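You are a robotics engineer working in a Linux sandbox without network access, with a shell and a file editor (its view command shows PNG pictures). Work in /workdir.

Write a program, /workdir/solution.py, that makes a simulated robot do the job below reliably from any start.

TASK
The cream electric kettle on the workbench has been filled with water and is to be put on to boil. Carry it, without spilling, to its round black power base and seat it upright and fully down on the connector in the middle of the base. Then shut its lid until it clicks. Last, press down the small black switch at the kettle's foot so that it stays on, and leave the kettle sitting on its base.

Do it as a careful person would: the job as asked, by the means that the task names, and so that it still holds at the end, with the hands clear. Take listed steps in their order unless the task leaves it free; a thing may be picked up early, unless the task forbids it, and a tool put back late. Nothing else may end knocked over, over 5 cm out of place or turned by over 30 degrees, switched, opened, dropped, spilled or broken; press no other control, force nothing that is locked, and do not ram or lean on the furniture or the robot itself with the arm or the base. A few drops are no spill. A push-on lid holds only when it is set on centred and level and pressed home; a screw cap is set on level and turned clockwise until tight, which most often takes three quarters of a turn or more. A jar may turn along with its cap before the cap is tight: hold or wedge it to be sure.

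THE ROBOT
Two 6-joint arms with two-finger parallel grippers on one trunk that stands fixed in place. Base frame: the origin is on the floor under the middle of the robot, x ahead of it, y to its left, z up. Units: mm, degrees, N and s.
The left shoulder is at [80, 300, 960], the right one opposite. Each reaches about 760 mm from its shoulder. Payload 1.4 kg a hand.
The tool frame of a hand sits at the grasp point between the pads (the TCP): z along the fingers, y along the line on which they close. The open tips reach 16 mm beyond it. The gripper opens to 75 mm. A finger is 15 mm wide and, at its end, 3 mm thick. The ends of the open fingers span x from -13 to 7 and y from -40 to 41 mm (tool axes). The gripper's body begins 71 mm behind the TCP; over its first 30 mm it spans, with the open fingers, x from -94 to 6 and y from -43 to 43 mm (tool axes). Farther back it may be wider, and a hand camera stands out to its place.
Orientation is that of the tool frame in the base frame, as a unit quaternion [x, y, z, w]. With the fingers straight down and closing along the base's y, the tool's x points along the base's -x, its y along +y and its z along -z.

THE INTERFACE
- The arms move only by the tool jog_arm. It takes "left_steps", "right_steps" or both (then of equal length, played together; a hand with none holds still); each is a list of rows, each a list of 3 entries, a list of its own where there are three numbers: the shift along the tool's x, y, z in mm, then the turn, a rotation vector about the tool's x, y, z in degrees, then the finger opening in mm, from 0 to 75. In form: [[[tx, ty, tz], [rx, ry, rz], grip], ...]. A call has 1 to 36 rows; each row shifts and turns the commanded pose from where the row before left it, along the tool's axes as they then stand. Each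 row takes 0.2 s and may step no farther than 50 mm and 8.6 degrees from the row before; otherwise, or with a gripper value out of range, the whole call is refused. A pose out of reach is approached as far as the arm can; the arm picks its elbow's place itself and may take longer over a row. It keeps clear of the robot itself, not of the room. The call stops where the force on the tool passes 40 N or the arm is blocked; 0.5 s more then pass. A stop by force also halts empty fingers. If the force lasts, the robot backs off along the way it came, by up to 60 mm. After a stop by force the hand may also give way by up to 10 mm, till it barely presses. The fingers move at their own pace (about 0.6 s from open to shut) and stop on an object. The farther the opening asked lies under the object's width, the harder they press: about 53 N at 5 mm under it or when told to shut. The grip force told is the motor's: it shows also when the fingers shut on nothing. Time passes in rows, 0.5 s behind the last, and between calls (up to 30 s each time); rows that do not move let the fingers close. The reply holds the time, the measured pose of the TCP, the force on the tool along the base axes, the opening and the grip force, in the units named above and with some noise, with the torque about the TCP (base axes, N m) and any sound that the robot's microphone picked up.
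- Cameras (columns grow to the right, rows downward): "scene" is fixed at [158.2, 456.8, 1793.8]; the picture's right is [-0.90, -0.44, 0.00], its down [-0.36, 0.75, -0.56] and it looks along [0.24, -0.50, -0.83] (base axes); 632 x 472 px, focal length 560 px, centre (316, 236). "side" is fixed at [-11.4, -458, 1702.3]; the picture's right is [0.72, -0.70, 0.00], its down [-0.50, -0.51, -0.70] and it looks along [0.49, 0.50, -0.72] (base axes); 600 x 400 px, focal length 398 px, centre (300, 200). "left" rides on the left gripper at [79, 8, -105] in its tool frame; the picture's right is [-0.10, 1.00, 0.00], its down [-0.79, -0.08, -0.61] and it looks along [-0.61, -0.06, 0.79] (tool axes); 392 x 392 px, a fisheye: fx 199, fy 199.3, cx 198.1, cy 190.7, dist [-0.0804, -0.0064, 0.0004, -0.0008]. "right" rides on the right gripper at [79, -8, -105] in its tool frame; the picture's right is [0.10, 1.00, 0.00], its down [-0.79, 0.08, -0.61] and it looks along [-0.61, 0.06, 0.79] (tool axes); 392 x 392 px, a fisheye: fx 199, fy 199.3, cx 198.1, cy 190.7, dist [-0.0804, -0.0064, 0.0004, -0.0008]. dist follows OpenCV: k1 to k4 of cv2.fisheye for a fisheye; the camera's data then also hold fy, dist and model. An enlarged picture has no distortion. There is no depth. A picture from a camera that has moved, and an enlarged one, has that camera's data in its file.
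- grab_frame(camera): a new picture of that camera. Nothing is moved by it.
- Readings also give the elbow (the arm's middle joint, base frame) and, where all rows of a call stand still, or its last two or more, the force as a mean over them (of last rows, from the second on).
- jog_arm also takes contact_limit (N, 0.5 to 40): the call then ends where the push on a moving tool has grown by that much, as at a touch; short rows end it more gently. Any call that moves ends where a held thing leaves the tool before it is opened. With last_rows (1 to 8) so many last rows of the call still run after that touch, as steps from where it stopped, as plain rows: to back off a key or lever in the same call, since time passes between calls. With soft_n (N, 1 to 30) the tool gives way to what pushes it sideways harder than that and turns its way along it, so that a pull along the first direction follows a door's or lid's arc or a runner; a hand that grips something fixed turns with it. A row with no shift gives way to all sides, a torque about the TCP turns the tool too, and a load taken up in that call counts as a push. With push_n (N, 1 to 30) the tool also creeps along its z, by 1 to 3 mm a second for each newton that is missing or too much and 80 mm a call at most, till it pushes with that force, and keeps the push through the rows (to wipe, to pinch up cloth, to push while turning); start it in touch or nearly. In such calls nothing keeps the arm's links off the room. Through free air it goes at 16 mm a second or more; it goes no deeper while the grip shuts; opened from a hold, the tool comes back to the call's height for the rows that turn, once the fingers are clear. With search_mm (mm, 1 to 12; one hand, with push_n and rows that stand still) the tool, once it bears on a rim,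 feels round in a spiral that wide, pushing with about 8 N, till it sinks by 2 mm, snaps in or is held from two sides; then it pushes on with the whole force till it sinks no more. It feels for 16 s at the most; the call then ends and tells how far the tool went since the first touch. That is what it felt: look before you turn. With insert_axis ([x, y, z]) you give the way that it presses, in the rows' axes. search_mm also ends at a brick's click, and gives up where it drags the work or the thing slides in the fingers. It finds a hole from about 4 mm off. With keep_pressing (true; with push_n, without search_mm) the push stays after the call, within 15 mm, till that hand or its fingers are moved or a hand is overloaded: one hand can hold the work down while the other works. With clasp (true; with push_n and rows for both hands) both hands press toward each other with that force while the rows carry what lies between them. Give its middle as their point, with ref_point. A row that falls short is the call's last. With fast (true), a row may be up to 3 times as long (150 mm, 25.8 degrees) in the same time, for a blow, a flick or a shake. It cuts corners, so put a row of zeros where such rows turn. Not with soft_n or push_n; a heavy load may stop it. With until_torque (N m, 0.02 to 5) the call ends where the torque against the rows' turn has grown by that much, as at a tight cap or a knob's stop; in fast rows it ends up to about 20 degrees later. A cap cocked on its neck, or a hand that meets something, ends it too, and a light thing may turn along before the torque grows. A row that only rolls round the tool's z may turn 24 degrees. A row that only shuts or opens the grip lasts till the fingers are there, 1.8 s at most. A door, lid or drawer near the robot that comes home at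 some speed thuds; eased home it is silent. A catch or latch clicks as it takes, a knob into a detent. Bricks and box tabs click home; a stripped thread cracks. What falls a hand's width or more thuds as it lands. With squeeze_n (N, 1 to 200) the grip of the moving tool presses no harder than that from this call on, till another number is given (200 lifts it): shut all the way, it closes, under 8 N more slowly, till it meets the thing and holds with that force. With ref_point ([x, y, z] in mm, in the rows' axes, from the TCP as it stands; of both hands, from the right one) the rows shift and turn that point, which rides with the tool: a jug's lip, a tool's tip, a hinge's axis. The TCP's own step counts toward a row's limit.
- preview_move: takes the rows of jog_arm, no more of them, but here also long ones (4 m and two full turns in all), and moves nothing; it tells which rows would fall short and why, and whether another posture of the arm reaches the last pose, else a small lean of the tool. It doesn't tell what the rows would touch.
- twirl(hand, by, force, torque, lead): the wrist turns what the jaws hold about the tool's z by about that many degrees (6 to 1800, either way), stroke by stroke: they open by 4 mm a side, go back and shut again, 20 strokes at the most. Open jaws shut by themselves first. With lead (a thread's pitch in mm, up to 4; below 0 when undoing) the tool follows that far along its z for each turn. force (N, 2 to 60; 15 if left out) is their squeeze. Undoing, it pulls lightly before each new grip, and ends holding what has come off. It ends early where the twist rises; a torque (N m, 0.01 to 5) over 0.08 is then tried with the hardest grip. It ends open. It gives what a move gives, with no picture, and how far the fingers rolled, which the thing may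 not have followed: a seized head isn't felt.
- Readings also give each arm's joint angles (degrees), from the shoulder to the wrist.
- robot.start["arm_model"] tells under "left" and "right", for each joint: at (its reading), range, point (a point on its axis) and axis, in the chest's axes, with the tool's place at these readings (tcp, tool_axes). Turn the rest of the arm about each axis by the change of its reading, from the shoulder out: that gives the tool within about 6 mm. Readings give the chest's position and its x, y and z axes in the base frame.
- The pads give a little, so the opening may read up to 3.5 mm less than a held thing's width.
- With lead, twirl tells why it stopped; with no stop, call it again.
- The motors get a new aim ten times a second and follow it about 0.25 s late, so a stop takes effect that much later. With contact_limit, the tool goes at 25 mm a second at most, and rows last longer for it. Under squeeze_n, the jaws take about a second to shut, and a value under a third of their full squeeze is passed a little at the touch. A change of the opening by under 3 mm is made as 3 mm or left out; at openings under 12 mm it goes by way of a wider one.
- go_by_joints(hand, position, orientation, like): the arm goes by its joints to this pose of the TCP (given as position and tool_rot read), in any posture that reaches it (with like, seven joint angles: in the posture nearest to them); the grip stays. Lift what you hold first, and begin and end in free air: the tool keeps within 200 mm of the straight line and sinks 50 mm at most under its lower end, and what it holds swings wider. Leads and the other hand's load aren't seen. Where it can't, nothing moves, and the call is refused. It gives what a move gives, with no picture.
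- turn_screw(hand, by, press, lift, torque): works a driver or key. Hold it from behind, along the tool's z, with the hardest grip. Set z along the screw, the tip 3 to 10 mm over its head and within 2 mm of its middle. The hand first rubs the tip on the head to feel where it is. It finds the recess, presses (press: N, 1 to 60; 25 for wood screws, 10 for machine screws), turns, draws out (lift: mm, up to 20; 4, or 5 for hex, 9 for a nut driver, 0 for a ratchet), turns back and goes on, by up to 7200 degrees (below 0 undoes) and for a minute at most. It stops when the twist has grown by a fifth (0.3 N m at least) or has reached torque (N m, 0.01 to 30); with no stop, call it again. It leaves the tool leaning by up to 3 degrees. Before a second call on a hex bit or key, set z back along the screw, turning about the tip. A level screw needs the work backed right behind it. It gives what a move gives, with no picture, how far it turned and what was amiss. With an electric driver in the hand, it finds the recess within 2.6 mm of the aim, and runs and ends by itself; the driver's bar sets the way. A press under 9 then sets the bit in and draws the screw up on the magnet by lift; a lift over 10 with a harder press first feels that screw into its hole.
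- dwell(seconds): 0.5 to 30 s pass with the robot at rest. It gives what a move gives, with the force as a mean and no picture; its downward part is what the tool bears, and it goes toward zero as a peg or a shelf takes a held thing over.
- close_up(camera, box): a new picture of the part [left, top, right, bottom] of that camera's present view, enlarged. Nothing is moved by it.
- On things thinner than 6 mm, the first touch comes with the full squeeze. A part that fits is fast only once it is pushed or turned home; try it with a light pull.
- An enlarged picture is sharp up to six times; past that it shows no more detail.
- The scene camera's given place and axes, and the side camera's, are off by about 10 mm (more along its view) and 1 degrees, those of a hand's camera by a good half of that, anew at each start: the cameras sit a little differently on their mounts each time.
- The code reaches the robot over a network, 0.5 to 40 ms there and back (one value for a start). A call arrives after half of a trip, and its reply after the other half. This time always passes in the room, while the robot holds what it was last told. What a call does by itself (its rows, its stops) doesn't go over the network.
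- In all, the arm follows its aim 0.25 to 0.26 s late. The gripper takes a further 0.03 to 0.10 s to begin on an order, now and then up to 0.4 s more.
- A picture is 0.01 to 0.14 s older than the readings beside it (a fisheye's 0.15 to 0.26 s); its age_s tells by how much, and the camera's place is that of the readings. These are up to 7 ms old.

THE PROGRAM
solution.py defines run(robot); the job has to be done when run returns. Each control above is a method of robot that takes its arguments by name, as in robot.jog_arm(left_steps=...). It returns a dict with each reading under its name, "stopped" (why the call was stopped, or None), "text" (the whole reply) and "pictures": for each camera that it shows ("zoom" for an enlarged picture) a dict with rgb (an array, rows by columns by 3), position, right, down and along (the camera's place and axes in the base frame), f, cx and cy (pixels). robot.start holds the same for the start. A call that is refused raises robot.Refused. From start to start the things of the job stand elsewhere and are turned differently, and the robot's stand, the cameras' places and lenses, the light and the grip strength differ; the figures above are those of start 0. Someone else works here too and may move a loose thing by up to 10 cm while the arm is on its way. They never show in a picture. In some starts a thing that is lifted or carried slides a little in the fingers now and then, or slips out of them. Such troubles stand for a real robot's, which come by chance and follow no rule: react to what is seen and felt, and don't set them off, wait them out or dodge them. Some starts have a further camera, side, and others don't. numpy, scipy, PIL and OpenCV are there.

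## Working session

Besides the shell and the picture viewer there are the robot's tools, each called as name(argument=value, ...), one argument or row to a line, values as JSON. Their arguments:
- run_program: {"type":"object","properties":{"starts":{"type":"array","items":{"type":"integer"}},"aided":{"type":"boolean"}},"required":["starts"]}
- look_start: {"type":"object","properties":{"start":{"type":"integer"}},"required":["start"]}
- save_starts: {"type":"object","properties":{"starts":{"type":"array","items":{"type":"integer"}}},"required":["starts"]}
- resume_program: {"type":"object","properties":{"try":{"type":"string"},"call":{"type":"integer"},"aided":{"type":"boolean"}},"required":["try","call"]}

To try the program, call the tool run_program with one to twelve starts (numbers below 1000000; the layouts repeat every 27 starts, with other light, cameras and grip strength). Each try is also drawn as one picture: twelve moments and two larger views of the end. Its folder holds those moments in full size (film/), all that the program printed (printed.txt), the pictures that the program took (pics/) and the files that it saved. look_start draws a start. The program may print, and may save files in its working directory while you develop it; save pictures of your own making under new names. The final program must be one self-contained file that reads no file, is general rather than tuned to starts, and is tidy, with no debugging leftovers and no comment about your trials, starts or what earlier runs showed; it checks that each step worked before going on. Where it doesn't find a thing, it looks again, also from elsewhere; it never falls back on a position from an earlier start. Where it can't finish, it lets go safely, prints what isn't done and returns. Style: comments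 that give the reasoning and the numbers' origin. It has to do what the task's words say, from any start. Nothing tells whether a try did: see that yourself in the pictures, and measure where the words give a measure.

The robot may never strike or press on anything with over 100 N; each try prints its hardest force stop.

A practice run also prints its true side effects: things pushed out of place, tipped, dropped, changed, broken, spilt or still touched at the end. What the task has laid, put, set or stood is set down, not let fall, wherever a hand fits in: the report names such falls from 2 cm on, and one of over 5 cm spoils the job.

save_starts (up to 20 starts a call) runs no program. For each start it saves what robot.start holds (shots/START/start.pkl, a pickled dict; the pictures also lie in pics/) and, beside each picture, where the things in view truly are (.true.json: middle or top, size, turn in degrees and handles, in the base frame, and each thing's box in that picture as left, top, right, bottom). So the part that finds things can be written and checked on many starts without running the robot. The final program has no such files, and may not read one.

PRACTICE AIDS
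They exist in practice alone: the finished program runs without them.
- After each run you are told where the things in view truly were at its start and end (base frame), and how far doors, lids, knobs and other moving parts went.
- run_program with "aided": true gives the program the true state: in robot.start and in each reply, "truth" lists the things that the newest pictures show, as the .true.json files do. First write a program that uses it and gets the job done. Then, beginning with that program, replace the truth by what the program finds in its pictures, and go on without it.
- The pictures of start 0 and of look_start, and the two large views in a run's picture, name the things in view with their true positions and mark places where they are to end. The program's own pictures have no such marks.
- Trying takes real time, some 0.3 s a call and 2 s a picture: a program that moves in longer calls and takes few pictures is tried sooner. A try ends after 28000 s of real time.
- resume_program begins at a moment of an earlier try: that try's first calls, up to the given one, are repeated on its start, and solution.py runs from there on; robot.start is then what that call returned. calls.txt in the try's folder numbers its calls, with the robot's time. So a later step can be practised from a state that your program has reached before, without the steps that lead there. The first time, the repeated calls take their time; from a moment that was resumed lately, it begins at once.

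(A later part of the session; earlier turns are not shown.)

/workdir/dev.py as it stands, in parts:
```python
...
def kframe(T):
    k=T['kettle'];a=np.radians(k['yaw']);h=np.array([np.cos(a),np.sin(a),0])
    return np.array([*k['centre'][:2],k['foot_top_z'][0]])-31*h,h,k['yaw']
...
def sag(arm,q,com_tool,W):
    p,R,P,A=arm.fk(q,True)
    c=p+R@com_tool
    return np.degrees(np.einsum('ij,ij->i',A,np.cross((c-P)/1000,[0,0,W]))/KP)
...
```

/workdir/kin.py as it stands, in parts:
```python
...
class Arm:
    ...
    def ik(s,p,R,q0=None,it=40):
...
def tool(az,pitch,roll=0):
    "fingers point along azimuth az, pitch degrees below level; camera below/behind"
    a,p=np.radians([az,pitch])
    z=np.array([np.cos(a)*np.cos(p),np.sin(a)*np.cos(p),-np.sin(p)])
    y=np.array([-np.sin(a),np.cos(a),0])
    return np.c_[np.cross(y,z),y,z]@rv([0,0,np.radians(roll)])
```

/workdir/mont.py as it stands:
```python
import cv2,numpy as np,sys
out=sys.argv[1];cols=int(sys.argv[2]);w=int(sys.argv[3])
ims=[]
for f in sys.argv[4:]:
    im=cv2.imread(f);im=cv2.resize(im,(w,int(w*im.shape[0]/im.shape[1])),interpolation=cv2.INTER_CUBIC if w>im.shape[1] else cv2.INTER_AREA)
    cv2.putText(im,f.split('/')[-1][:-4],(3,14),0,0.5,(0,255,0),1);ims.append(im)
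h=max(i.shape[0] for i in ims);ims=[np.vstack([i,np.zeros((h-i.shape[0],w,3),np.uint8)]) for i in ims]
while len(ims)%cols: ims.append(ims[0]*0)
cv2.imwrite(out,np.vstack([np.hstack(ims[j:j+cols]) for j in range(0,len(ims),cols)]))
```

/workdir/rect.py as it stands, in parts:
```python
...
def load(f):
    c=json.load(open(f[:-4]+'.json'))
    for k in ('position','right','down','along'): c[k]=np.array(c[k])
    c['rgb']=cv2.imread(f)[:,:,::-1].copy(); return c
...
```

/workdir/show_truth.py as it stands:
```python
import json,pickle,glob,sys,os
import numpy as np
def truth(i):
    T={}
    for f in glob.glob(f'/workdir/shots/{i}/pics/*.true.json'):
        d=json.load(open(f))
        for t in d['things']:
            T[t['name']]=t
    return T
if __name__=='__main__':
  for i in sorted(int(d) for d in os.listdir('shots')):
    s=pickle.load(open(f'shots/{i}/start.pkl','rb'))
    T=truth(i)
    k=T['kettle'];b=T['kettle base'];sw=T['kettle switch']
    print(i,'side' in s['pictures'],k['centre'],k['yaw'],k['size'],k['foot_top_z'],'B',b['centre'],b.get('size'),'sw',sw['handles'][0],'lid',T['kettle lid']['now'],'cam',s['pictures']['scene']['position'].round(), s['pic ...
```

run_program(
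  starts=[15,11],
  aided=true,
)

```text
start 15: the program ran to its end; ended at 28 s after 22 calls; force stops 0; side effects: kettle is still touched; picture: runs/008_start15/film.png
truly, at the start (base frame, mm): kettle middle [584.0, 60.0, 959.0], turned -89.0 degrees; kettle base top [606.0, -155.0, 878.0], turned -91.0 degrees; kettle lid middle [585.0, 38.0, 1117.0], turned to 81.9 degrees (shut 0.0, open 82.0); kettle switch middle [487.0, 34.0, 883.0], turned to -0.0 degrees (shut 0.0, open 14.0); plastic sheet middle [514.0, 300.0, 862.0], turned -89.0 degrees; blister mould middle [511.0, 445.0, 864.0], turned -89.0 degrees; radio volume knob middle [550.0, -491.0, 917.0], turned to 0.0 degrees (shut 0.0, open 270.0); kettle base middle [606.0, -155.0, 873.0], turned 89.0 degrees; radio middle [600.0, -439.0, 957.0], turned -89.0 degrees; tea drawer middle [610.0, -308.0, 726.0], slid to 0.0 (shut 0.0, open 330.0); scenery drawer middle [599.0, 222.0, 726.0], slid to 0.0 (shut 0.0, open 330.0); vacuum former vacuum key middle [664.0, 243.0, 903.0], slid to -0.0 (shut 0.0, open 3.0); vacuum former power switch middle [660.0, 393.0, 903.0], turned to -12.0 degrees (shut -12.0, open 12.0); radio tuning knob middle [550.0, -538.0, 917.0], turned to 0.0 degrees (shut 0.0, open 270.0); filament spool middle [518.0, 610.0, 894.0], turned 121.0 degrees; battery charger volts knob middle [752.0, -353.0, 939.0], turned to 0.0 degrees (shut 0.0, open 270.0)
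truly, at the end (base frame, mm): kettle middle [586.0, 64.0, 978.0], turned -89.0 degrees; kettle base top [606.0, -155.0, 878.0], turned -91.0 degrees; kettle lid middle [582.0, 35.0, 1135.0], turned to 81.8 degrees (shut 0.0, open 82.0); kettle switch middle [492.0, 41.0, 898.0], turned to 0.0 degrees (shut 0.0, open 14.0); plastic sheet middle [514.0, 300.0, 862.0], turned -89.0 degrees; kettle base middle [606.0, -155.0, 873.0], turned 89.0 degrees; blister mould middle [511.0, 445.0, 864.0], turned -89.0 degrees; scenery drawer middle [599.0, 222.0, 726.0], slid to 0.0 (shut 0.0, open 330.0); vacuum former vacuum key middle [664.0, 243.0, 903.0], slid to -0.0 (shut 0.0, open 3.0); vacuum former power switch middle [660.0, 393.0, 903.0], turned to -12.0 degrees (shut -12.0, open 12.0); filament spool middle [518.0, 610.0, 894.0], turned 121.0 degrees; battery charger volts knob middle [752.0, -353.0, 939.0], turned to 0.0 degrees (shut 0.0, open 270.0); battery charger power button middle [758.0, -349.0, 892.0], slid to -0.0 (shut 0.0, open 2.0); vacuum former middle [774.0, 305.0, 907.0], turned -89.0 degrees; vacuum former lid middle [786.0, 305.0, 973.0], turned to -0.0 degrees (shut 0.0, open 100.0); tea drawer middle [610.0, -308.0, 726.0], slid to 0.0 (shut 0.0, open 330.0)
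truly, parts that move: kettle lid turns from 0 (shut) to 82 (open) degrees: 81.9 at the start, 81.8 to 81.9 on the way, 81.8 at the end; kettle switch turns from 0 (shut) to 14 (open) degrees: -0 at the start, -0 to -0 on the way, 0 at the end; radio volume knob turns from 0 (shut) to 270 (open) degrees: 0 at the start, 0 to 0 on the way, 0 at the end; tea drawer slides from 0 (shut) to 330 (open) mm: 0 at the start, 0 to 0 on the way, 0 at the end; scenery drawer slides from 0 (shut) to 330 (open) mm: 0 at the start, 0 to 0 on the way, 0 at the end; vacuum former vacuum key slides from 0 (shut) to 3 (open) mm: -0 at the start, -0 to -0 on the way, -0 at the end; vacuum former power switch turns from -12 (shut) to 12 (open) degrees: -12 at the start, -12 to -12 on the way, -12 at the end; radio tuning knob turns from 0 (shut) to 270 (open) degrees: 0 at the start, 0 to 0 on the way, 0 at the end
 -12.1] [ 0.4 -0.2  0.1]
lift t 14.4 p [600.6 -32.4 990.5] F [-0.7, -1.3, -10.6] T [-0.59, -0.52, 0.12] gap 21.6 53.1 q [ 35.3  35.8 101.5 -47.2 124.2  -0.5] dq [-0.1 -4.4 -3.4 -8.5  0.1  4.4]  
      K [584.0, 60.0, 959.0] -89.0 tilt 0 [861.0, 1057.0]
      W 7 dev [ -0.6   1.  -10.7] [ 0.6 -0.1  0.2]
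lift t 15.7 p [601.2 -33.  991.6] F [-0.4, 0.1, -13.2] T [-0.87, -0.55, -0.03] gap 21.6 53.1 q [ 35.2  35.7 101.5 -47.2 124.2  -0.4] dq [  0.   -5.3  -3.8 -11.7   0.    5.7]  
      K [584.0, 60.0, 959.0] -89.0 tilt 0 [861.0, 1057.0]
      W 9 dev [ 0.   0.4 -9.6] [ 0.8 -0.2  0. ]
lift t 17.0 p [601.4 -33.2 992.9] F [1.1, 1.2, -16.0] T [-1.04, -0.53, -0.07] gap 21.6 52.9 q [ 35.2  35.5 101.3 -46.8 124.3  -0.1] dq [ -0.   -6.1  -4.3 -15.1  -0.3   6.9]  
      K [584.0, 60.0, 959.0] -89.0 tilt 0 [861.0, 1058.0]
      W 11 dev [ 0.2  0.2 -8.3] [ 1.1 -0.2 -0.2]
lift t 18.2 p [601.2 -32.7 993. ] F [-1.5, -0.8, -15.1] T [-1.2, -0.33, 0.02] gap 21.6 53.1 q [ 35.2  35.6 101.3 -46.8 124.4   0. ] dq [ -0.1  -6.5  -4.7 -16.6  -0.3   7.4]  
      K [584.0, 60.0, 959.0] -89.0 tilt 0 [861.0, 1058.0]
      W 12 dev [ 0.   0.7 -8.2] [ 1.2 -0.2 -0.2]
lift t 19.3 p [601.  -32.6 993.7] F [-2.2, -1.5, -16.1] T [-1.32, -0.26, -0.06] gap 21.6 53.3 q [ 35.2  35.5 101.3 -46.9 124.4   0.1] dq [ -0.   -6.8  -5.1 -18.2  -0.    8. ]  
      K [584.0, 60.0, 959.0] -89.0 tilt 0 [861.0, 1058.0]
      W 13 dev [-0.2  0.8 -7.5] [ 1.3 -0.2 -0. ]
lift t 20.4 p [601.4 -32.4 994.1] F [-1.8, -0.9, -16.9] T [-1.4, -0.27, -0.07] gap 21.6 52.8 q [ 35.2  35.5 101.2 -46.9 124.2   0.5] dq [  0.   -7.3  -5.4 -19.7  -0.1   8.4]  
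      K [584.0, 61.0, 960.0] -89.0 tilt 0 [861.0, 1058.0]
      W 14 dev [ 0.2  1.  -7.1] [ 1.7 -0.2 -0.1]
lift t 21.5 p [602.2 -31.3 998.6] F [-1.1, -1.2, -17.3] T [-1.44, -0.23, -0.04] gap 21.6 52.7 q [ 35.2  35.3 100.9 -46.9 124.2   0.8] dq [  0.   -7.6  -5.4 -21.1  -0.    8.7]  
      K [585.0, 62.0, 965.0] -89.0 tilt 1 [865.0, 1064.0]
      W 15 dev [ 1.   2.1 -2.6] [ 2.4 -0.7  0. ]
lift t 22.7 p [ 602.4  -30.6 1009.7] F [-0.4, -0.1, -16.6] T [-1.53, -0.13, 0.0] gap 21.6 53.1 q [ 35.2  34.7 100.9 -48.2 124.3   1.3] dq [ -0.   -7.5  -5.7 -21.5  -0.2   9. ]  
      K [586.0, 64.0, 978.0] -89.0 tilt 3 [873.0, 1082.0]
      W 16 dev [1.2 2.8 8.5] [ 4.  -2.2 -0.1]
[-0.61, -0.52, -16.86] [-1.48, -0.15, 0.0]
{'name': 'kettle', 'centre': [586.0, 64.0, 978.0], 'size': [219.0, 156.0, 196.0], 'yaw': -89.0, 'tilt': 3, 'foot_top_z': [873.0, 1082.0], 'handles': [[587.0, -30.0, 989.0]]}

start 11: the program ran to its end; ended at 30 s after 21 calls; force stops 0; side effects: kettle is still touched; picture: runs/008_start11/film.png
truly, at the start (base frame, mm): kettle middle [546.0, 32.0, 954.0], turned -90.0 degrees; kettle base top [596.0, -199.0, 873.0], turned -2.0 degrees; kettle lid middle [547.0, 11.0, 1113.0], turned to 81.9 degrees (shut 0.0, open 82.0); kettle switch middle [450.0, 8.0, 878.0], turned to -0.0 degrees (shut 0.0, open 14.0); plastic sheet middle [480.0, 274.0, 857.0], turned -90.0 degrees; blister mould middle [479.0, 419.0, 860.0], turned -90.0 degrees; kettle base middle [596.0, -199.0, 868.0], turned 178.0 degrees; radio middle [556.0, -466.0, 952.0], turned -90.0 degrees; tea drawer middle [568.0, -336.0, 721.0], slid to 0.0 (shut 0.0, open 330.0); radio volume knob middle [505.0, -518.0, 912.0], turned to 0.0 degrees (shut 0.0, open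 270.0); scenery drawer middle [564.0, 194.0, 721.0], slid to 0.0 (shut 0.0, open 330.0); radio tuning knob middle [506.0, -565.0, 912.0], turned to 0.0 degrees (shut 0.0, open 270.0); filament spool middle [488.0, 584.0, 889.0], turned 120.0 degrees; battery charger volts knob middle [709.0, -383.0, 934.0], turned to 0.0 degrees (shut 0.0, open 270.0); vacuum former middle [740.0, 275.0, 902.0], turned -90.0 degrees; battery charger amps knob middle [710.0, -468.0, 934.0], turned to 0.0 degrees (shut 0.0, open 270.0)
truly, at the end (base frame, mm): kettle middle [547.0, 27.0, 981.0], turned -82.0 degrees; kettle base top [596.0, -199.0, 873.0], turned -2.0 degrees; kettle lid middle [538.0, 32.0, 1140.0], turned to 81.7 degrees (shut 0.0, open 82.0); kettle switch middle [461.0, -23.0, 905.0], turned to -0.0 degrees (shut 0.0, open 14.0); plastic sheet middle [480.0, 274.0, 857.0], turned -90.0 degrees; blister mould middle [479.0, 419.0, 860.0], turned -90.0 degrees; scenery drawer middle [564.0, 194.0, 721.0], slid to 0.0 (shut 0.0, open 330.0); kettle base middle [596.0, -199.0, 868.0], turned 178.0 degrees; filament spool middle [488.0, 584.0, 889.0], turned 120.0 degrees; vacuum former middle [740.0, 275.0, 902.0], turned -90.0 degrees; vacuum former lid middle [752.0, 275.0, 969.0], turned to -0.0 degrees (shut 0.0, open 100.0); battery charger volts knob middle [709.0, -383.0, 934.0], turned to 0.0 degrees (shut 0.0, open 270.0); battery charger power button middle [716.0, -378.0, 887.0], slid to -0.0 (shut 0.0, open 2.0)
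truly, parts that move: kettle lid turns from 0 (shut) to 82 (open) degrees: 81.9 at the start, 81.7 to 81.9 on the way, 81.7 at the end; kettle switch turns from 0 (shut) to 14 (open) degrees: -0 at the start, -0 to -0 on the way, -0 at the end; tea drawer slides from 0 (shut) to 330 (open) mm: 0 at the start, 0 to 0 on the way, 0 at the end; radio volume knob turns from 0 (shut) to 270 (open) degrees: 0 at the start, 0 to 0 on the way, 0 at the end; scenery drawer slides from 0 (shut) to 330 (open) mm: 0 at the start, 0 to 0 on the way, 0 at the end; radio tuning knob turns from 0 (shut) to 270 (open) degrees: 0 at the start, 0 to 0 on the way, 0 at the end; battery charger volts knob turns from 0 (shut) to 270 (open) degrees: 0 at the start, 0 to 0 on the way, 0 at the end; battery charger amps knob turns from 0 (shut) to 270 (open) degrees: 0 at the start, 0 to 0 on the way, 0 at the end
 1052.0]
lift t 14.4 p [ 556.7  -18.  1031.2] F [0.9, 0.2, -9.1] T [-0.17, -0.11, -0.01] gap 25.5 59.4 q [ 35.9  26.3 116.2 -50.2 126.1  91.9] dq [-0.1 -3.  -1.8 -5.7 -0.4  1.7]  
      K [548.0, 31.0, 954.0] -88.0 tilt 0 [856.0, 1052.0]
      W 4 dev [  0.5  -0.3 -12.5] [ 0.5  0.9 -0.3]
lift t 16.2 p [ 556.8  -18.1 1032.6] F [2.2, 1.4, -10.5] T [-0.24, -0.16, -0.11] gap 25.5 59.1 q [ 35.8  26.1 116.2 -50.1 126.1  92.1] dq [ -0.1  -4.2  -2.7 -10.4  -0.5   3.7]  
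      K [548.0, 31.0, 954.0] -88.0 tilt 0 [856.0, 1052.0]
      W 7 dev [  0.6  -0.4 -11.1] [ 0.7  0.8 -0.5]
lift t 17.5 p [ 556.5  -17.9 1033.2] F [0.0, 0.4, -12.2] T [-0.37, -0.07, 0.0] gap 25.5 58.9 q [ 35.9  26.1 116.2 -50.1 126.2  92.2] dq [ -0.1  -5.   -3.4 -13.5  -0.5   4.9]  
      K [548.0, 31.0, 954.0] -88.0 tilt 0 [856.0, 1052.0]
      W 9 dev [  0.3  -0.2 -10.5] [ 1.   0.7 -0.4]
lift t 18.9 p [ 556.8  -19.  1034.5] F [0.9, 1.2, -13.5] T [-0.59, -0.21, -0.04] gap 25.5 58.8 q [ 35.8  25.9 116.2 -50.1 126.2  92.4] dq [  0.   -5.7  -4.2 -16.6  -0.5   6.2]  
      K [547.0, 31.0, 954.0] -88.0 tilt 0 [856.0, 1052.0]
      W 11 dev [ 0.6 -1.3 -9.2] [ 1.2  0.6 -0.5]
lift t 20.0 p [ 556.7  -19.  1035. ] F [-0.1, 1.6, -14.5] T [-0.72, -0.1, -0.1] gap 25.5 59.3 q [ 35.8  25.9 116.2 -50.1 126.2  92.4] dq [ -0.   -6.   -4.5 -18.3  -0.5   6.9]  
      K [547.0, 31.0, 954.0] -88.0 tilt 0 [856.0, 1052.0]
      W 12 dev [ 0.5 -1.3 -8.7] [ 1.2  0.6 -0.5]
lift t 21.2 p [ 556.7  -19.  1035.7] F [1.1, 1.3, -15.8] T [-0.87, 0.0, -0.11] gap 25.5 58.6 q [ 35.8  25.8 116.2 -50.1 126.   92.5] dq [  0.   -6.4  -4.9 -19.7  -0.3   7.7]  
      K [547.0, 31.0, 954.0] -88.0 tilt 0 [856.0, 1053.0]
      W 13 dev [ 0.5 -1.3 -8. ] [ 1.2  0.5 -0.4]
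lift t 22.3 p [ 556.7  -19.1 1036.7] F [1.9, 1.3, -16.3] T [-0.84, -0.03, -0.02] gap 25.5 59.3 q [ 35.8  25.7 116.2 -50.2 126.1  92.5] dq [  0.   -6.8  -5.2 -21.2  -0.5   8.3]  
      K [547.0, 31.0, 955.0] -88.0 tilt 0 [857.0, 1053.0]
      W 14 dev [ 0.5 -1.4 -7. ] [ 1.4  0.4 -0.5]
lift t 24.0 p [ 556.7  -19.5 1070.6] F [-2.1, -1.3, -7.2] T [-0.53, -0.2, -0.07] gap 28.5 60.4 q [ 35.7  24.4 115.4 -53.5 125.9  94.4] dq [  0.1  -5.8  -4.6 -19.6  -0.3   7.1]  
      K [547.0, 28.0, 981.0] -82.0 tilt 10 [862.0, 1100.0]
      W 15 dev [ 0.5 -1.8 26.9] [ 6.5 -3.9 -0.3]
[0.92, 0.33, -8.35] [-0.58, -0.2, 0.01]
{'name': 'kettle', 'centre': [547.0, 27.0, 981.0], 'size': [219.0, 156.0, 196.0], 'yaw': -82.0, 'tilt': 10, 'foot_top_z': [861.0, 1100.0], 'handles': [[558.0, -61.0, 1012.0]]}
```

```bash
cd /workdir; d=runs/008_start15; cut -c1-250 $d/printed.txt | head -14; python3 mont.py v/a.png 3 560 $(ls $d/pics/*.png | grep -v 000_)
```

```text
up t 1.6 p [ 347.9 -297.7 1000.9] F [2.3, 0.2, -1.0] T [0.02, -0.05, -0.02] gap 74.9 0.1 q [ 0.3 13.9 84.3 82.4 89.6 -0.3] dq [ 0.  -0.7 -0.1  0.1 -0.1  0. ]  
      K [584.0, 60.0, 959.0] -89.0 tilt 0 [861.0, 1057.0]
mid t 4.3 p [ 398.7 -148.9 1059.5] F [4.3, -0.2, 3.5] T [-0.02, 0.09, 0.1] gap 49.9 0.0 q [ 26.5 -24.6 131.7   3.5  96.1   2.6] dq [-0.4 -0.1  0.4 -0.8 -0.5 -0.6]  
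      K [584.0, 60.0, 959.0] -89.0 tilt 0 [861.0, 1057.0]
pre t 6.1 p [499.9 -38.1 986. ] F [-4.7, -3.8, 1.6] T [-0.03, 0.08, 0.01] gap 49.9 0.1 q [ 43.4  21.9 124.9 -55.9 132.4   0.5] dq [ 0.3  0.8 -0.4 -1.3  0.4 -0.6]  
      K [584.0, 60.0, 959.0] -89.0 tilt 0 [861.0, 1057.0]
in t 8.1 p [596.3 -33.8 988.8] F [-7.9, -4.7, 1.4] T [0.06, -0.02, -0.04] gap 49.9 0.0 q [ 35.4  35.3 103.2 -48.9 124.5   0.2] dq [-0.3  0.9 -1.1  0.7 -0.3 -0.3]  
      K [584.0, 60.0, 959.0] -89.0 tilt 0 [861.0, 1057.0]
servo t 9.0 p [601.1 -33.4 986.1] F [-4.7, -1.7, 0.5] T [0.06, -0.05, -0.05] gap 49.9 0.1 q [ 35.2  36.3 101.8 -48.  124.3   0. ] dq [-0.3  0.6 -0.8  0.5 -0.5 -0.2]  
      K [584.0, 60.0, 959.0] -89.0 tilt 0 [861.0, 1057.0]
grip t 10.5 p [601.2 -33.4 986.2] F [-4.8, -1.4, 1.1] T [-0.33, 0.14, -0.15] gap 21.6 52.5 q [ 35.1  36.3 101.8 -47.9 124.   -1.1] dq [-0.3  0.7 -0.6  0.1 -0.3  0.9]  
      K [584.0, 60.0, 959.0] -89.0 tilt 0 [861.0, 1057.0]
lift t 12.7 p [600.8 -32.7 989.1] F [-1.1, -0.5, -8.8] T [-0.31, -0.6, 0.25] gap 21.6 53.2 q [ 35.3  36.  101.7 -47.7 124.1  -0.9] dq [-0.1 -3.3 -2.4 -3.5  0.   2.5]  
      K [584.0, 60.0, 959.0] -89.0 tilt 0 [861.0, 1057.0]
```

View /workdir/v/a.png

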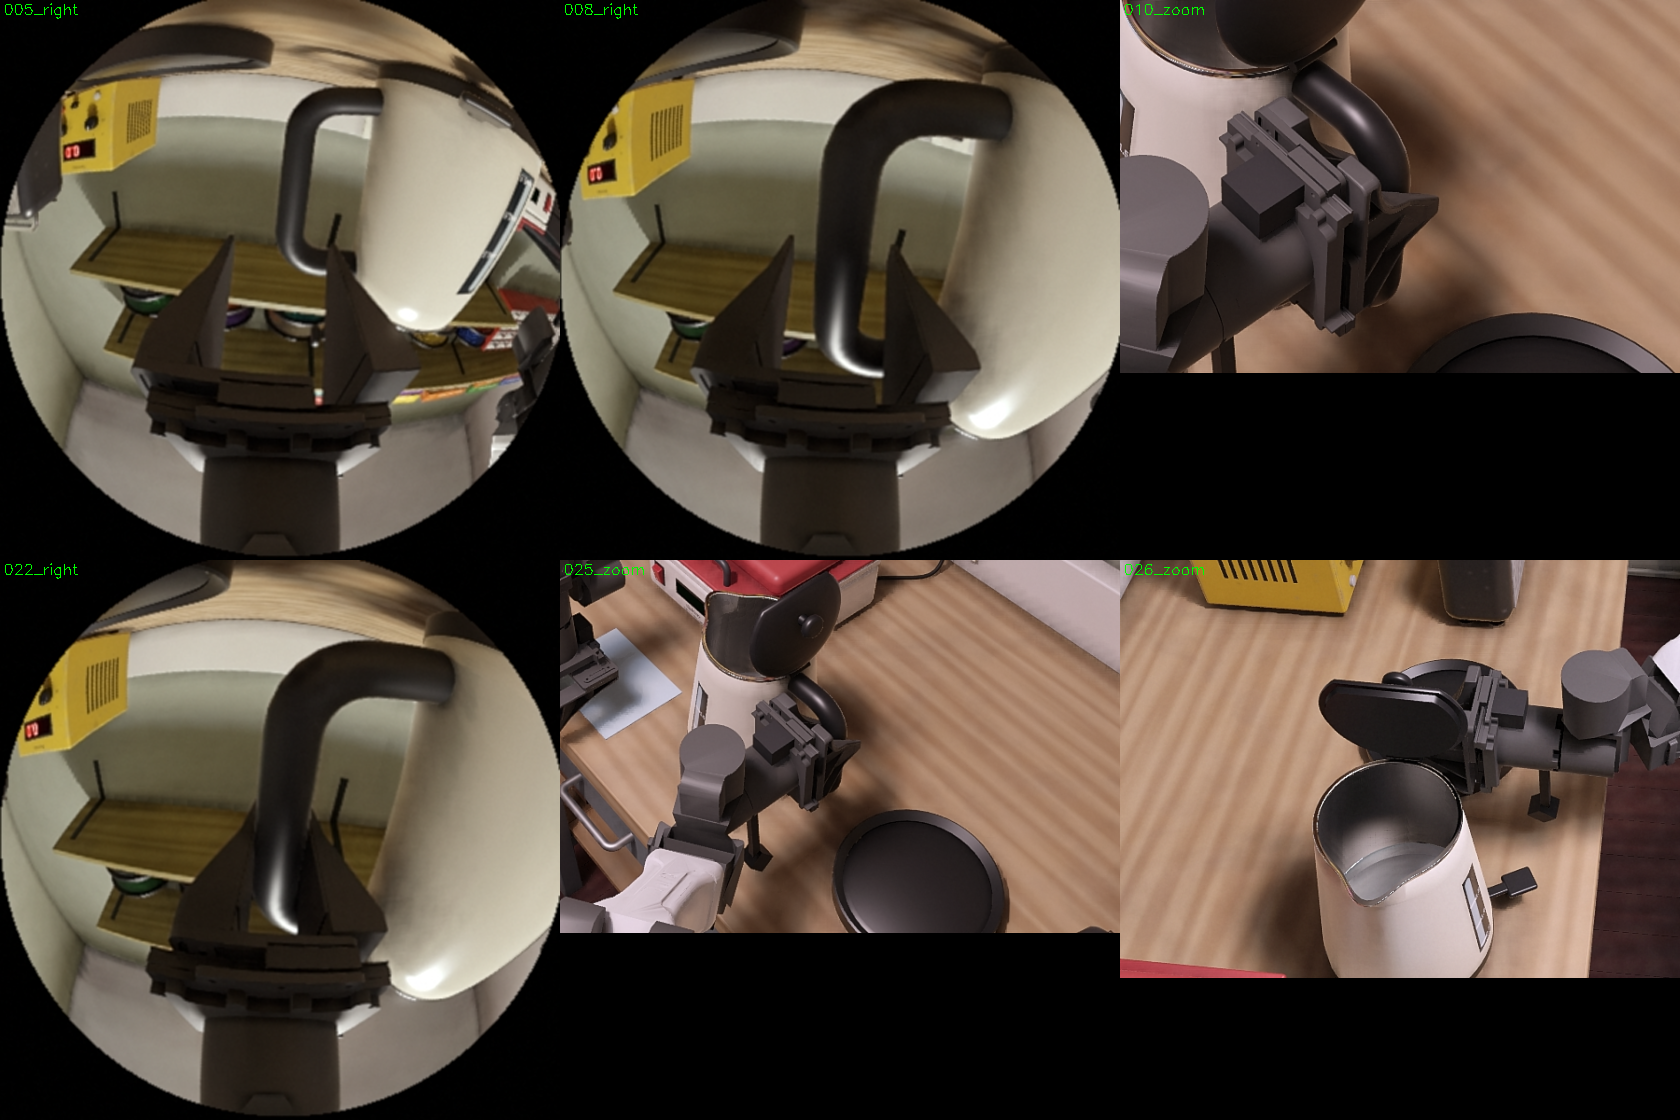

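```bash
cd /workdir; cat > reach.py <<'E'
from kin import *
from show_truth import truth
from dev import kframe,sag
import json,glob
s=pickle.load(open('shots/0/start.pkl','rb'))
AR={k:Arm(s['arm_model'][k]) for k in ('left','right')}
def tryg(arm,o,yaw,side,pitch=10):
    A=AR[arm];h=np.array([np.cos(np.radians(yaw)),np.sin(np.radians(yaw)),0])
    R=tool(yaw+90*side,pitch);g=o+125*h+[0,0,125]+15*R[:,2]
    best=None
    for q0 in ([0,30,90,0,90,0],):
        q,e=A.ik(g,R,np.array(q0,float))
    if e>1: return '   x   '
    d=sag(A,q,R.T@(o+[0,0,70]-g),15)
    return '%3d/%3d'%(min(q[2],(q+d)[2]),q[4])
for i in range(27):
    T={}
    for j in (i,i+27):
        if j<40:
            for f in glob.glob(f'shots/{j}/pics/*.true.json'):
                for t in json.load(open(f))['things']:
                    if 'centre' in t: T[t['name']]=t
    o,h,yaw=kframe(T);b=np.array(T['kettle base']['centre']);r=T['radio'];a=np.radians(r['yaw'])
    u=np.array([np.cos(a),np.sin(a),0]);v=np.array([-u[1],u[0],0])
    corner=np.array(r['centre'])-130*u-43*v
    dr=T.get('scenery drawer') or T['tea drawer'];hp=np.array(dr['handles'][0]);ax=np.array(dr['axis'])
    vf=T['vacuum former'];vc=np.array(vf['centre'])+120*u-110*v
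    b[2]=o[2]+30
    print('%2d'%i,'%4d'%yaw,o[:2].round(),'B',b[:2],'radio',(corner-b)[:2].round(),'edge %d'%((hp-o)@ax-35),'vf',(vc-o)[:2].round(),'| pick AL',tryg('left',o,yaw,1),'AR',tryg('right',o,yaw,1),'BR',tryg('right',o,yaw,-1),'| put AL',tryg('left',b,-160,1),tryg('left',b,180,1),'AR',tryg('right',b,-135,1),'BR',tryg('right',b,170,-1))
E
python3 reach.py
```

```text
 0  -84 [514.  93.] B [ 588. -180.] radio [ -68. -128.] edge 140 vf [74. 98.] | pick AL  88/141 AR 106/121 BR    x    | put AL  61/ 67  62/ 41 AR 112/154 BR 101/ 14
 1  178 [598.  -6.] B [ 597. -229.] radio [ -62. -111.] edge 182 vf [ 38. 160.] | pick AL  93/ 21 AR    x    BR  97/ 25 | put AL  37/ 70  42/ 44 AR 116/146 BR  88/ 10Traceback (most recent call last):
  File "/workdir/reach.py", line 27, in <module>
    vf=T['vacuum former'];vc=np.array(vf['centre'])+120*u-110*v
       ~^^^^^^^^^^^^^^^^^
KeyError: 'vacuum former'
```

```bash
cd /workdir; sed -i "s/vf=T\['vacuum former'\]/vf=T.get('vacuum former',{'centre':[0,0,0]})/" reach.py; python3 reach.py
```

```text
 0  -84 [514.  93.] B [ 588. -180.] radio [ -68. -128.] edge 140 vf [74. 98.] | pick AL  88/141 AR 106/121 BR    x    | put AL  61/ 67  62/ 41 AR 112/154 BR 101/ 14
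 1  178 [598.  -6.] B [ 597. -229.] radio [ -62. -111.] edge 182 vf [ 38. 160.] | pick AL  93/ 21 AR    x    BR  97/ 25 | put AL  37/ 70  42/ 44 AR 116/146 BR  88/ 10
 2  -93 [638. 137.] B [ 655. -137.] radio [ -78. -123.] edge 143 vf [-754. -251.] | pick AL  75/119 AR  64/128 BR    x    | put AL  52/ 59  47/ 33 AR  91/156 BR  87/ 18
 3  -98 [563. 112.] B [ 678. -136.] radio [ -68. -144.] edge 81 vf [139. 105.] | pick AL  97/121 AR  91/138 BR    x    | put AL  41/ 57  33/ 32 AR  85/155 BR  79/ 18
 4  -84 [586. 170.] B [673. -84.] radio [ -33. -169.] edge 100 vf [118.  78.] | pick AL  86/129 AR  70/123 BR    x    | put AL  58/ 53  49/ 28 AR  74/160 BR  78/ 24
 5 -177 [535. 145.] B [610. -71.] radio [ -57. -170.] edge 131 vf [ 82. 115.] | pick AL 110/ 11 AR    x    BR  89/ 37 | put AL  83/ 56  78/ 29 AR  87/164 BR  98/ 27
 6  177 [603.  79.] B [ 634. -167.] radio [ -91. -137.] edge 157 vf [ 71. 104.] | pick AL  85/ 12 AR    x    BR  84/ 35 | put AL  47/ 63  45/ 37 AR  99/153 BR  89/ 15
 7  176 [628.  51.] B [ 676. -177.] radio [ -55. -121.] edge 115 vf [-736. -173.] | pick AL  78/ 13 AR    x    BR  82/ 32 | put AL    x       x    AR  90/150 BR  75/ 14
 8  -94 [592.  55.] B [ 623. -227.] radio [ -98. -113.] edge 141 vf [-710. -167.] | pick AL  70/128 AR  95/125 BR    x    | put AL  14/ 68  24/ 42 AR 110/146 BR  81/ 10
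 9  -93 [564.  73.] B [ 586. -195.] radio [ -76. -130.] edge 143 vf [88. 87.] | pick AL  81/130 AR  98/127 BR    x    | put AL  55/ 68  57/ 42 AR 114/152 BR  98/ 12
10  177 [653.  70.] B [ 686. -153.] radio [ -48. -143.] edge 139 vf [ 81. 129.] | pick AL  67/ 12 AR    x    BR  69/ 31 | put AL  17/ 58    x    AR  83/153 BR  73/ 16
11  -90 [546.  63.] B [ 596. -199.] radio [ -83. -137.] edge 141 vf [84. 92.] | pick AL  80/135 AR 105/124 BR    x    | put AL  52/ 68  54/ 42 AR 114/151 BR  97/ 12
12  -30 [435.  68.] B [ 591. -224.] radio [ -89. -123.] edge 51 vf [173.  78.] | pick AL    x    AR  96/ 54 BR    x    | put AL  41/ 70  45/ 44 AR 116/147 BR  90/ 10
13 -177 [532.  43.] B [ 585. -199.] radio [-107. -111.] edge 132 vf [107. 125.] | pick AL 118/ 24 AR    x    BR 107/ 27 | put AL  56/ 69  59/ 42 AR 116/151 BR 100/ 12
14  179 [486. 118.] B [613. -96.] radio [ -85. -141.] edge 96 vf [118. 143.] | pick AL 121/ 11 AR    x    BR 108/ 44 | put AL  78/ 58  75/ 32 AR  94/162 BR 100/ 24
15  -89 [583.  91.] B [ 606. -155.] radio [ -51. -155.] edge 141 vf [-691. -213.] | pick AL  75/131 AR  90/122 BR    x    | put AL  64/ 64  63/ 37 AR 105/156 BR  99/ 17
16 -159 [621. 141.] B [647. -75.] radio [ -63. -146.] edge 177 vf [-720. -270.] | pick AL 108/ 32 AR    x    BR    x    | put AL  70/ 54  63/ 28 AR  79/162 BR  87/ 25
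17  -90 [557.  60.] B [ 613. -220.] radio [ -94. -119.] edge 142 vf [-667. -180.] | pick AL  76/134 AR 102/122 BR    x    | put AL  31/ 68  36/ 42 AR 111/147 BR  86/ 11
18 -143 [512.  38.] B [ 500. -245.] radio [ -35. -132.] edge 100 vf [133.  58.] | pick AL 125/ 77 AR    x    BR    x    | put AL  64/ 79  71/ 52 AR 138/148 BR 105/ 10
19  -87 [568. 101.] B [ 613. -172.] radio [ -61. -128.] edge 142 vf [81. 94.] | pick AL  80/133 AR  92/122 BR    x    | put AL  55/ 65  55/ 38 AR 106/154 BR  96/ 15
20 -152 [571.  87.] B [ 592. -146.] radio [ -67. -145.] edge 176 vf [ 43. 119.] | pick AL 119/ 52 AR    x    BR    x    | put AL  72/ 64  71/ 37 AR 108/158 BR 105/ 18
21  -90 [574. 129.] B [ 618. -158.] radio [ -77. -112.] edge 140 vf [84. 91.] | pick AL  88/127 AR  84/128 BR    x    | put AL  58/ 63  56/ 37 AR 102/155 BR  95/ 16
22  -89 [558.  67.] B [ 624. -186.] radio [ -70. -143.] edge 129 vf [94. 98.] | pick AL  76/135 AR 100/122 BR    x    | put AL  45/ 65  45/ 39 AR 105/151 BR  90/ 13
23  -87 [545.  75.] B [ 613. -208.] radio [ -80. -118.] edge 143 vf [78. 95.] | pick AL  79/137 AR 102/121 BR    x    | put AL  39/ 67  41/ 41 AR 109/149 BR  89/ 11
24  -97 [624. 130.] B [ 650. -151.] radio [-111. -112.] edge 141 vf [-748. -235.] | pick AL  83/116 AR  70/134 BR    x    | put AL  49/ 60  45/ 34 AR  95/154 BR  87/ 17
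25  -86 [526.  49.] B [ 607. -225.] radio [ -61. -121.] edge 104 vf [118. 101.] | pick AL  75/141 AR 110/118 BR    x    | put AL  30/ 69  36/ 43 AR 112/147 BR  85/ 10
26 -170 [540.  45.] B [ 529. -186.] radio [ -17. -118.] edge 116 vf [116. 135.] | pick AL 120/ 33 AR    x    BR  98/ 18 | put AL  76/ 72  80/ 45 AR 126/156 BR 116/ 13
```

```bash
mkdir -p /workdir/src && cd /workdir/src && cat > a_head.py <<'E'
import cv2
import numpy as np
from scipy.spatial.transform import Rotation

UP = np.array([0.0, 0.0, 1.0])


class Setback(Exception):
    """A step did not work; the job looks again and may try anew."""


# ---------------------------------------------------------------- poses (4 x 4, mm)

def turn(rotvec_deg):
    return Rotation.from_rotvec(np.asarray(rotvec_deg, float), degrees=True).as_matrix()


def turn_of(rot):
    return Rotation.from_matrix(rot).as_rotvec(degrees=True)


def pose(position, rot=np.eye(3)):
    out = np.eye(4)
    out[:3, :3], out[:3, 3] = rot, position
    return out


def inverse(frame):
    return pose(-frame[:3, :3].T @ frame[:3, 3], frame[:3, :3].T)


def apply(frame, points):
    return np.asarray(points, float) @ frame[:3, :3].T + frame[:3, 3]


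def shifted(frame, by):
    return pose(frame[:3, 3] + by, frame[:3, :3])


def backed(frame, mm):
    """A tool pose drawn back along its fingers."""
    return shifted(frame, -mm * frame[:3, 2])


def blend(a, b, share):
    return pose(a[:3, 3] + share * (b[:3, 3] - a[:3, 3]),
                a[:3, :3] @ turn(share * turn_of(a[:3, :3].T @ b[:3, :3])))


def apart(a, b):
    """Distance and angle between two poses."""
    return np.linalg.norm(a[:3, 3] - b[:3, 3]), np.linalg.norm(turn_of(a[:3, :3].T @ b[:3, :3]))


def upright(position, yaw):
    return pose(position, turn([0, 0, yaw]))


def yaw_of(frame):
    return np.degrees(np.arctan2(frame[1, 0], frame[0, 0]))


def tilt_of(frame):
    return np.degrees(np.arccos(min(1.0, frame[2, 2])))


def wrapped(angle):
    return (angle + 180.0) % 360.0 - 180.0


def tool_pose(position, heading, pitch):
    """Fingers along a compass heading, pitched down, closing sideways, camera underneath."""
    return pose(position, turn([0, 0, heading]) @ turn([0, 90.0 + pitch, 0]))
E
cat > c_motion.py <<'E'


# ---------------------------------------------------------------- the arms

JOINTS = [0, 1, 3, 4, 5, 6]                  # the model's third joint is a dummy
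STIFFNESS = np.array([80, 80, 80, 10, 10, 10.0])        # N m / rad, from sag against read force
FRICTION = np.array([0.25, 0.8, 0.7, 0.5, 0.35, 0.35])  # degrees by which a joint trails its aim
NO_LOAD = np.zeros(3)


class Arm:
    def __init__(self, robot, side):
        self.robot, self.side = robot, side
        model = robot.start["arm_model"][side]
        chest = np.array(robot.start["chest position"])
        self.zero = np.array(model["at"])[JOINTS]
        self.limits = np.array(model["range"])[JOINTS].T
        self.points = np.array(model["point"])[JOINTS] + chest
        axes = np.array(model["axis"])[JOINTS]
        self.axes = axes / np.linalg.norm(axes, axis=1, keepdims=True)
        self.rest = pose(np.array(model["tcp"]) + chest,
                         Rotation.from_matrix(np.array(model["tool_axes"]).T).as_matrix())
        self.read(robot.start)
        self.command = self.tool.copy()
        self.grip = 75.0
        self.heard = ""
        self.unload()

    def unload(self):
        self.force, self.force_at = NO_LOAD, np.zeros(3)
        self.lead = np.zeros(6)
        self.breakaway = np.array([-FRICTION, FRICTION])

    def read(self, reply):
        self.tool = pose(reply[self.side + "_position"],
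                         Rotation.from_quat(reply[self.side + "_tool_rot"]).as_matrix())
        self.angles = np.array(reply[self.side + "_joint angles"])[JOINTS]
        self.gap = reply[self.side + "_finger_gap"]
        self.q = self.solve(self.tool, self.angles)[0]

    def chain(self, q):
        """Tool pose, joint points and joint axes at joint angles q."""
        rots = turn(self.axes * (q - self.zero)[:, None])
        rot, shift = np.eye(3), np.zeros(3)
        points, axes = np.empty((6, 3)), np.empty((6, 3))
        for i in range(6):
            points[i], axes[i] = rot @ self.points[i] + shift, rot @ self.axes[i]
            rot = rot @ rots[i]
            shift = points[i] - rot @ self.points[i]
        return pose(shift, rot) @ self.rest, points, axes

    def solve(self, goal, q):
        """Joint angles for a tool pose, and whether they reach it."""
        q = np.array(q, float)
        for _ in range(40):
            tool, points, axes = self.chain(q)
            miss = np.r_[goal[:3, 3] - tool[:3, 3],
                         200 * np.radians(turn_of(goal[:3, :3] @ tool[:3, :3].T))]
            if np.linalg.norm(miss) < 0.05:
                break
            jac = np.vstack([np.cross(axes, tool[:3, 3] - points).T, 200 * axes.T])
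            step = np.degrees(np.linalg.solve(jac.T @ jac + 30 * np.eye(6), jac.T @ miss))
            q = np.clip(q + step * min(1.0, 25 / (np.abs(step).max() + 1e-9)), *self.limits)
        return q, np.linalg.norm(miss) < 1.0

    def yielding(self, q, force, at):
        """Degrees by which each joint's aim must lead for the tool to exert a force at a point."""
        tool, points, axes = self.chain(q)
        torque = np.einsum("ij,ij->i", axes, np.cross((apply(tool, at) - points) / 1000, force))
        return np.degrees(torque / STIFFNESS)

    def room(self, goal, force=NO_LOAD, at=np.zeros(3)):
        """Degrees left to the nearest joint limit at a pose, below zero if out of reach."""
        q, reached = self.solve(goal, [0, 30, 90, 0, 90, 0])
        if not reached:
            return -1.0
        both = np.array([q, q + self.yielding(q, force, at)])
        return float(np.minimum(both - self.limits[0], self.limits[1] - both).min())

    def send(self, commands, still=1):
        rows = []
        for goal in commands:
            mm, degrees = apart(self.command, goal)
            start, parts = self.command, int(max(mm / 45, degrees / 8)) + 1
            for part in range(1, parts + 1):
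                to = blend(start, goal, part / parts)
                step = inverse(self.command) @ to
                rows.append([step[:3, 3].tolist(), turn_of(step[:3, :3]).tolist(), self.grip])
                self.command = to
        rows += [[[0, 0, 0], [0, 0, 0], self.grip]] * still
        self.heard = ""
        for first in range(0, len(rows), 36):
            reply = self.robot.jog_arm(**{self.side + "_steps": rows[first:first + 36]})
            self.read(reply)
            self.heard += " ".join(line for line in reply["text"].splitlines()
                                   if "sound" in line or "heard" in line)
            DEBUG(self, reply)
            if reply["stopped"]:
                self.command = self.tool.copy()
                self.unload()
                raise Setback(f"{self.side} arm {reply['stopped']}")

    def track(self, path, force=None, free=True):
        """Lead the joints through a list of angles, a row each, while the force ramps to a new one."""
        force = self.force if force is None else np.asarray(force, float)
        commands, last, way = [], self.q, np.zeros(6)
        for i, q in enumerate(path):
            if free:
                moving = np.abs(q - last) > 0.08
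                way = np.where(moving, np.sign(q - last), way)
                last = np.where(moving, q, last)
                self.lead = np.select([way > 0, way < 0], self.breakaway[::-1], self.lead)
            now = self.force + (force - self.force) * (i + 1) / len(path)
            aim = np.clip(q + self.yielding(q, now, self.force_at) + self.lead,
                          self.limits[0] + 0.5, self.limits[1] - 0.5)
            commands.append(self.chain(aim)[0])
        self.force = force
        self.way, self.aim, self.want, self.before = way, aim, path[-1], self.q
        self.send(commands)
        if free:
            trail = aim - self.q - self.yielding(self.q, force, self.force_at)
            low, high = self.breakaway
            self.breakaway = np.array([
                np.select([way < 0, way > 0], [trail, np.clip(low, trail - 3 * FRICTION, trail - FRICTION)], low),
                np.select([way > 0, way < 0], [trail, np.clip(high, trail + FRICTION, trail + 3 * FRICTION)], high)])

    def follow(self, poses, **options):
        path, q = [], self.q
        for goal in poses:
            q, reached = self.solve(goal, q)
            if not reached:
                raise Setback(f"{self.side} arm cannot reach {goal[:3, 3].round()}")
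            path.append(q)
        self.track(path, **options)

    def line(self, goal, mm=25.0, degrees=6.0, rows=1, **options):
        """Straight to a pose, by so many mm and degrees a row, easing in and out."""
        far, angle = apart(self.tool, goal)
        rows = max(rows, int(1.3 * max(far / mm, angle / degrees)) + 1)
        self.follow([blend(self.tool, goal, s) for s in eased(rows)], **options)

    def settle(self, goal, mm=1.5, degrees=1.0, tries=4):
        for _ in range(tries):
            far, angle = apart(self.tool, goal)
            if far < mm and angle < degrees:
                break
            self.line(goal, mm=8, degrees=2)

    def set_grip(self, opening):
        self.grip = float(opening)
        self.send([], still=3)


def eased(rows):
    share = np.arange(1, rows + 1) / rows
    return share - 0.6 * np.sin(2 * np.pi * share) / (2 * np.pi)
E
cat > ../aid.py <<'E'
np.set_printoptions(precision=1,suppress=True,linewidth=200)
import pickle
LOG=[];TRUTH={};VERB=[1]
def upd(r):
    for t in r.get('truth') or []:
        if 'centre' in t: TRUTH[t['name']]=t
def true_kettle(T=None):
    T=T or TRUTH
    k=T['kettle'];M=[[31,0,98],[124.5,0,113]];P=[k['centre'],k['handles'][0]]
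    if 'kettle lid' in T: M.append([61,0,198.5]);P.append(T['kettle lid']['pivot'])
    if 'kettle switch' in T: M.append([36.3,-62.9,22]);P.append(T['kettle switch']['pivot'])
    M=np.array(M,float);P=np.array(P,float)
    R=Rotation.align_vectors(P-P.mean(0),M-M.mean(0))[0].as_matrix()
    return pose(P.mean(0)-R@M.mean(0),R)
def true_base(T=None):
    b=(T or TRUTH)['kettle base'];return pose([*b['centre'][:2],b['foot_top_z'][0]])
def DEBUG(a,r):
    upd(r)
    extra=[l for l in r['text'].splitlines() if not l.startswith(('t:','left_','right_','chest','right joints','left joints'))]
    if hasattr(a,'aim'):
        trail=a.aim-a.q-a.yielding(a.q,a.force,a.force_at)
        LOG.append(dict(side=a.side,q=a.q,aim=a.aim,want=a.want,before=a.before,way=a.way,force=a.force,at=a.force_at,trail=trail,t=r['t'],angles=a.angles))
        pickle.dump(LOG,open('log.pkl','wb'))
        w=a.chain(a.want)[0]
        s=''
        if 'kettle' in TRUTH:
            K=true_kettle();s=f"K {K[:3,3]} yaw {yaw_of(K):.0f} ax {np.degrees(K[:2,2])} lid {TRUTH.get('kettle lid',{}).get('now')} sw {TRUTH.get('kettle switch',{}).get('now')}"
        if VERB[0]: print(f"  {r['t']} {a.side[0]} p {a.tool[:3,3].round()} e {a.tool[:3,3]-w[:3,3]} {turn_of(a.tool[:3,:3]@w[:3,:3].T)} W {a.force[2]:.0f} F {r[a.side+'_contact_force'][2]} tr {trail} gap {a.gap}",s,*extra)
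E
cat > ../aid_job.py <<'E'
COM=np.array([6,0,75.])
def grasp_local(way,pitch=8,depth=17,h=125):
    g=tool_pose([125.5,0,h],90*way,pitch);return backed(g,-depth)
def snap(robot,tag,hands=('left','right')):
    out={}
    K=true_kettle();B=true_base();mid=(K[:3,3]+B[:3,3])/2+[0,0,110];rad=np.linalg.norm(K[:3,3]-B[:3,3])/2+170
    for cam in ('scene','side'):
        c=robot.start['pictures'][cam];d=mid-c['position'];z=d@c['along'];u=np.array([c['cx'],c['cy']])+c['f']*np.array([d@c['right'],d@c['down']])/z;h=c['f']*rad/z;H,W=c['rgb'].shape[:2]
        r=robot.close_up(camera=cam,box=[int(max(0,u[0]-h)),int(max(0,u[1]-h)),int(min(W,u[0]+h)),int(min(H,u[1]+h))]);out[cam]=r['pictures']['zoom'];upd(r)
    for cam in hands:
        r=robot.grab_frame(camera=cam);out[cam]=r['pictures'][cam];upd(r)
    pickle.dump(dict(pics=out,truth=dict(TRUTH)),open(f'snap_{tag}.pkl','wb'))
def run(robot):
    upd(robot.start)
    L,R=Arm(robot,'left'),Arm(robot,'right')
    for a,s in ((L,1),(R,-1)):
        a.line(shifted(a.tool,[-20,0,110]))
        a.line(tool_pose([300,s*330,1100],-s*25,55))
    snap(robot,'survey')
    K=true_kettle();B=true_base()
    a=L;G=grasp_local(1);g=upright(K[:3,3],yaw_of(K))@G
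    a.grip=52.
    a.line(shifted(backed(g,130),[0,0,40]));a.line(backed(g,100));a.settle(backed(g,100))
    r=robot.grab_frame(camera='left');pickle.dump(dict(pics=r['pictures'],truth=dict(TRUTH)),open('snap_pre.pkl','wb'))
    a.line(g,mm=15);a.settle(g)
    r=robot.grab_frame(camera='left');pickle.dump(dict(pics=r['pictures'],truth=dict(TRUTH)),open('snap_in.pkl','wb'))
    a.set_grip(0)
    t0=a.tool.copy();K=true_kettle();held=inverse(t0)@upright(K[:3,3],yaw_of(K));a.force_at=apply(held,COM);a.lead*=0
    print('LIFT')
    for W in (8,10,12,13.5,15,16.5,18,19.5):
        a.follow([shifted(t0,[0,0,8])]*(8 if W==8 else 3),force=[0,0,W],free=False)
        if a.tool[2,3]>t0[2,3]+14: break
    a.force=a.force-[0,0,(a.tool[2,3]-t0[2,3]-8)/11+0.5]
    k0=shifted(t0@held,[0,0,40]);a.line(k0@inverse(held),mm=8,degrees=2);a.settle(k0@inverse(held),3,1.5)
    print('CARRY')
    y0=yaw_of(k0);dy=wrapped(-165-y0);end=B[:3,3]+[0,0,40]
    N=30;P=[upright(k0[:3,3]+s*(end-k0[:3,3]),y0+dy*min(1,s/0.7))@inverse(held) for s in eased(N)]
    a.follow(P);a.settle(P[-1],2,1)
    R.line(tool_pose([B[0,3]-170,B[1,3]-60,960],15,60))
    snap(robot,'over',('right',))
    print('ALIGN')
    for i in range(2):
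        K=true_kettle();held=inverse(a.tool)@K
        goal=upright(B[:3,3]+[0,0,30],-165)@inverse(held);a.line(goal,mm=8,degrees=2);a.settle(goal,1.5,0.7)
    print('DOWN')
    K=true_kettle();held=inverse(a.tool)@K
    goal=upright(B[:3,3]+[0,0,12],-165)@inverse(held);a.line(goal,mm=4,degrees=2)
    a.lead*=0
    a.follow([goal]*4,force=a.force*0.7,free=False)
    a.follow([a.tool]*8,force=NO_LOAD,free=False)
    a.unload();print('B',true_base()[:3,3])
    a.set_grip(52)
    a.line(backed(a.tool,110),mm=15)
    a.line(tool_pose([300,330,1100],-25,55))
    snap(robot,'seated',('right',))
    print(TRUTH['kettle'],TRUTH['kettle base'])
E
cat > ../build.sh <<'E'
#!/bin/bash
cd /workdir; cat "$@" > solution.py
E
chmod +x ../build.sh; cd ..; ./build.sh src/a_head.py src/c_motion.py aid.py aid_job.py; python3 -c "import solution"
```

```text
(no output)
```

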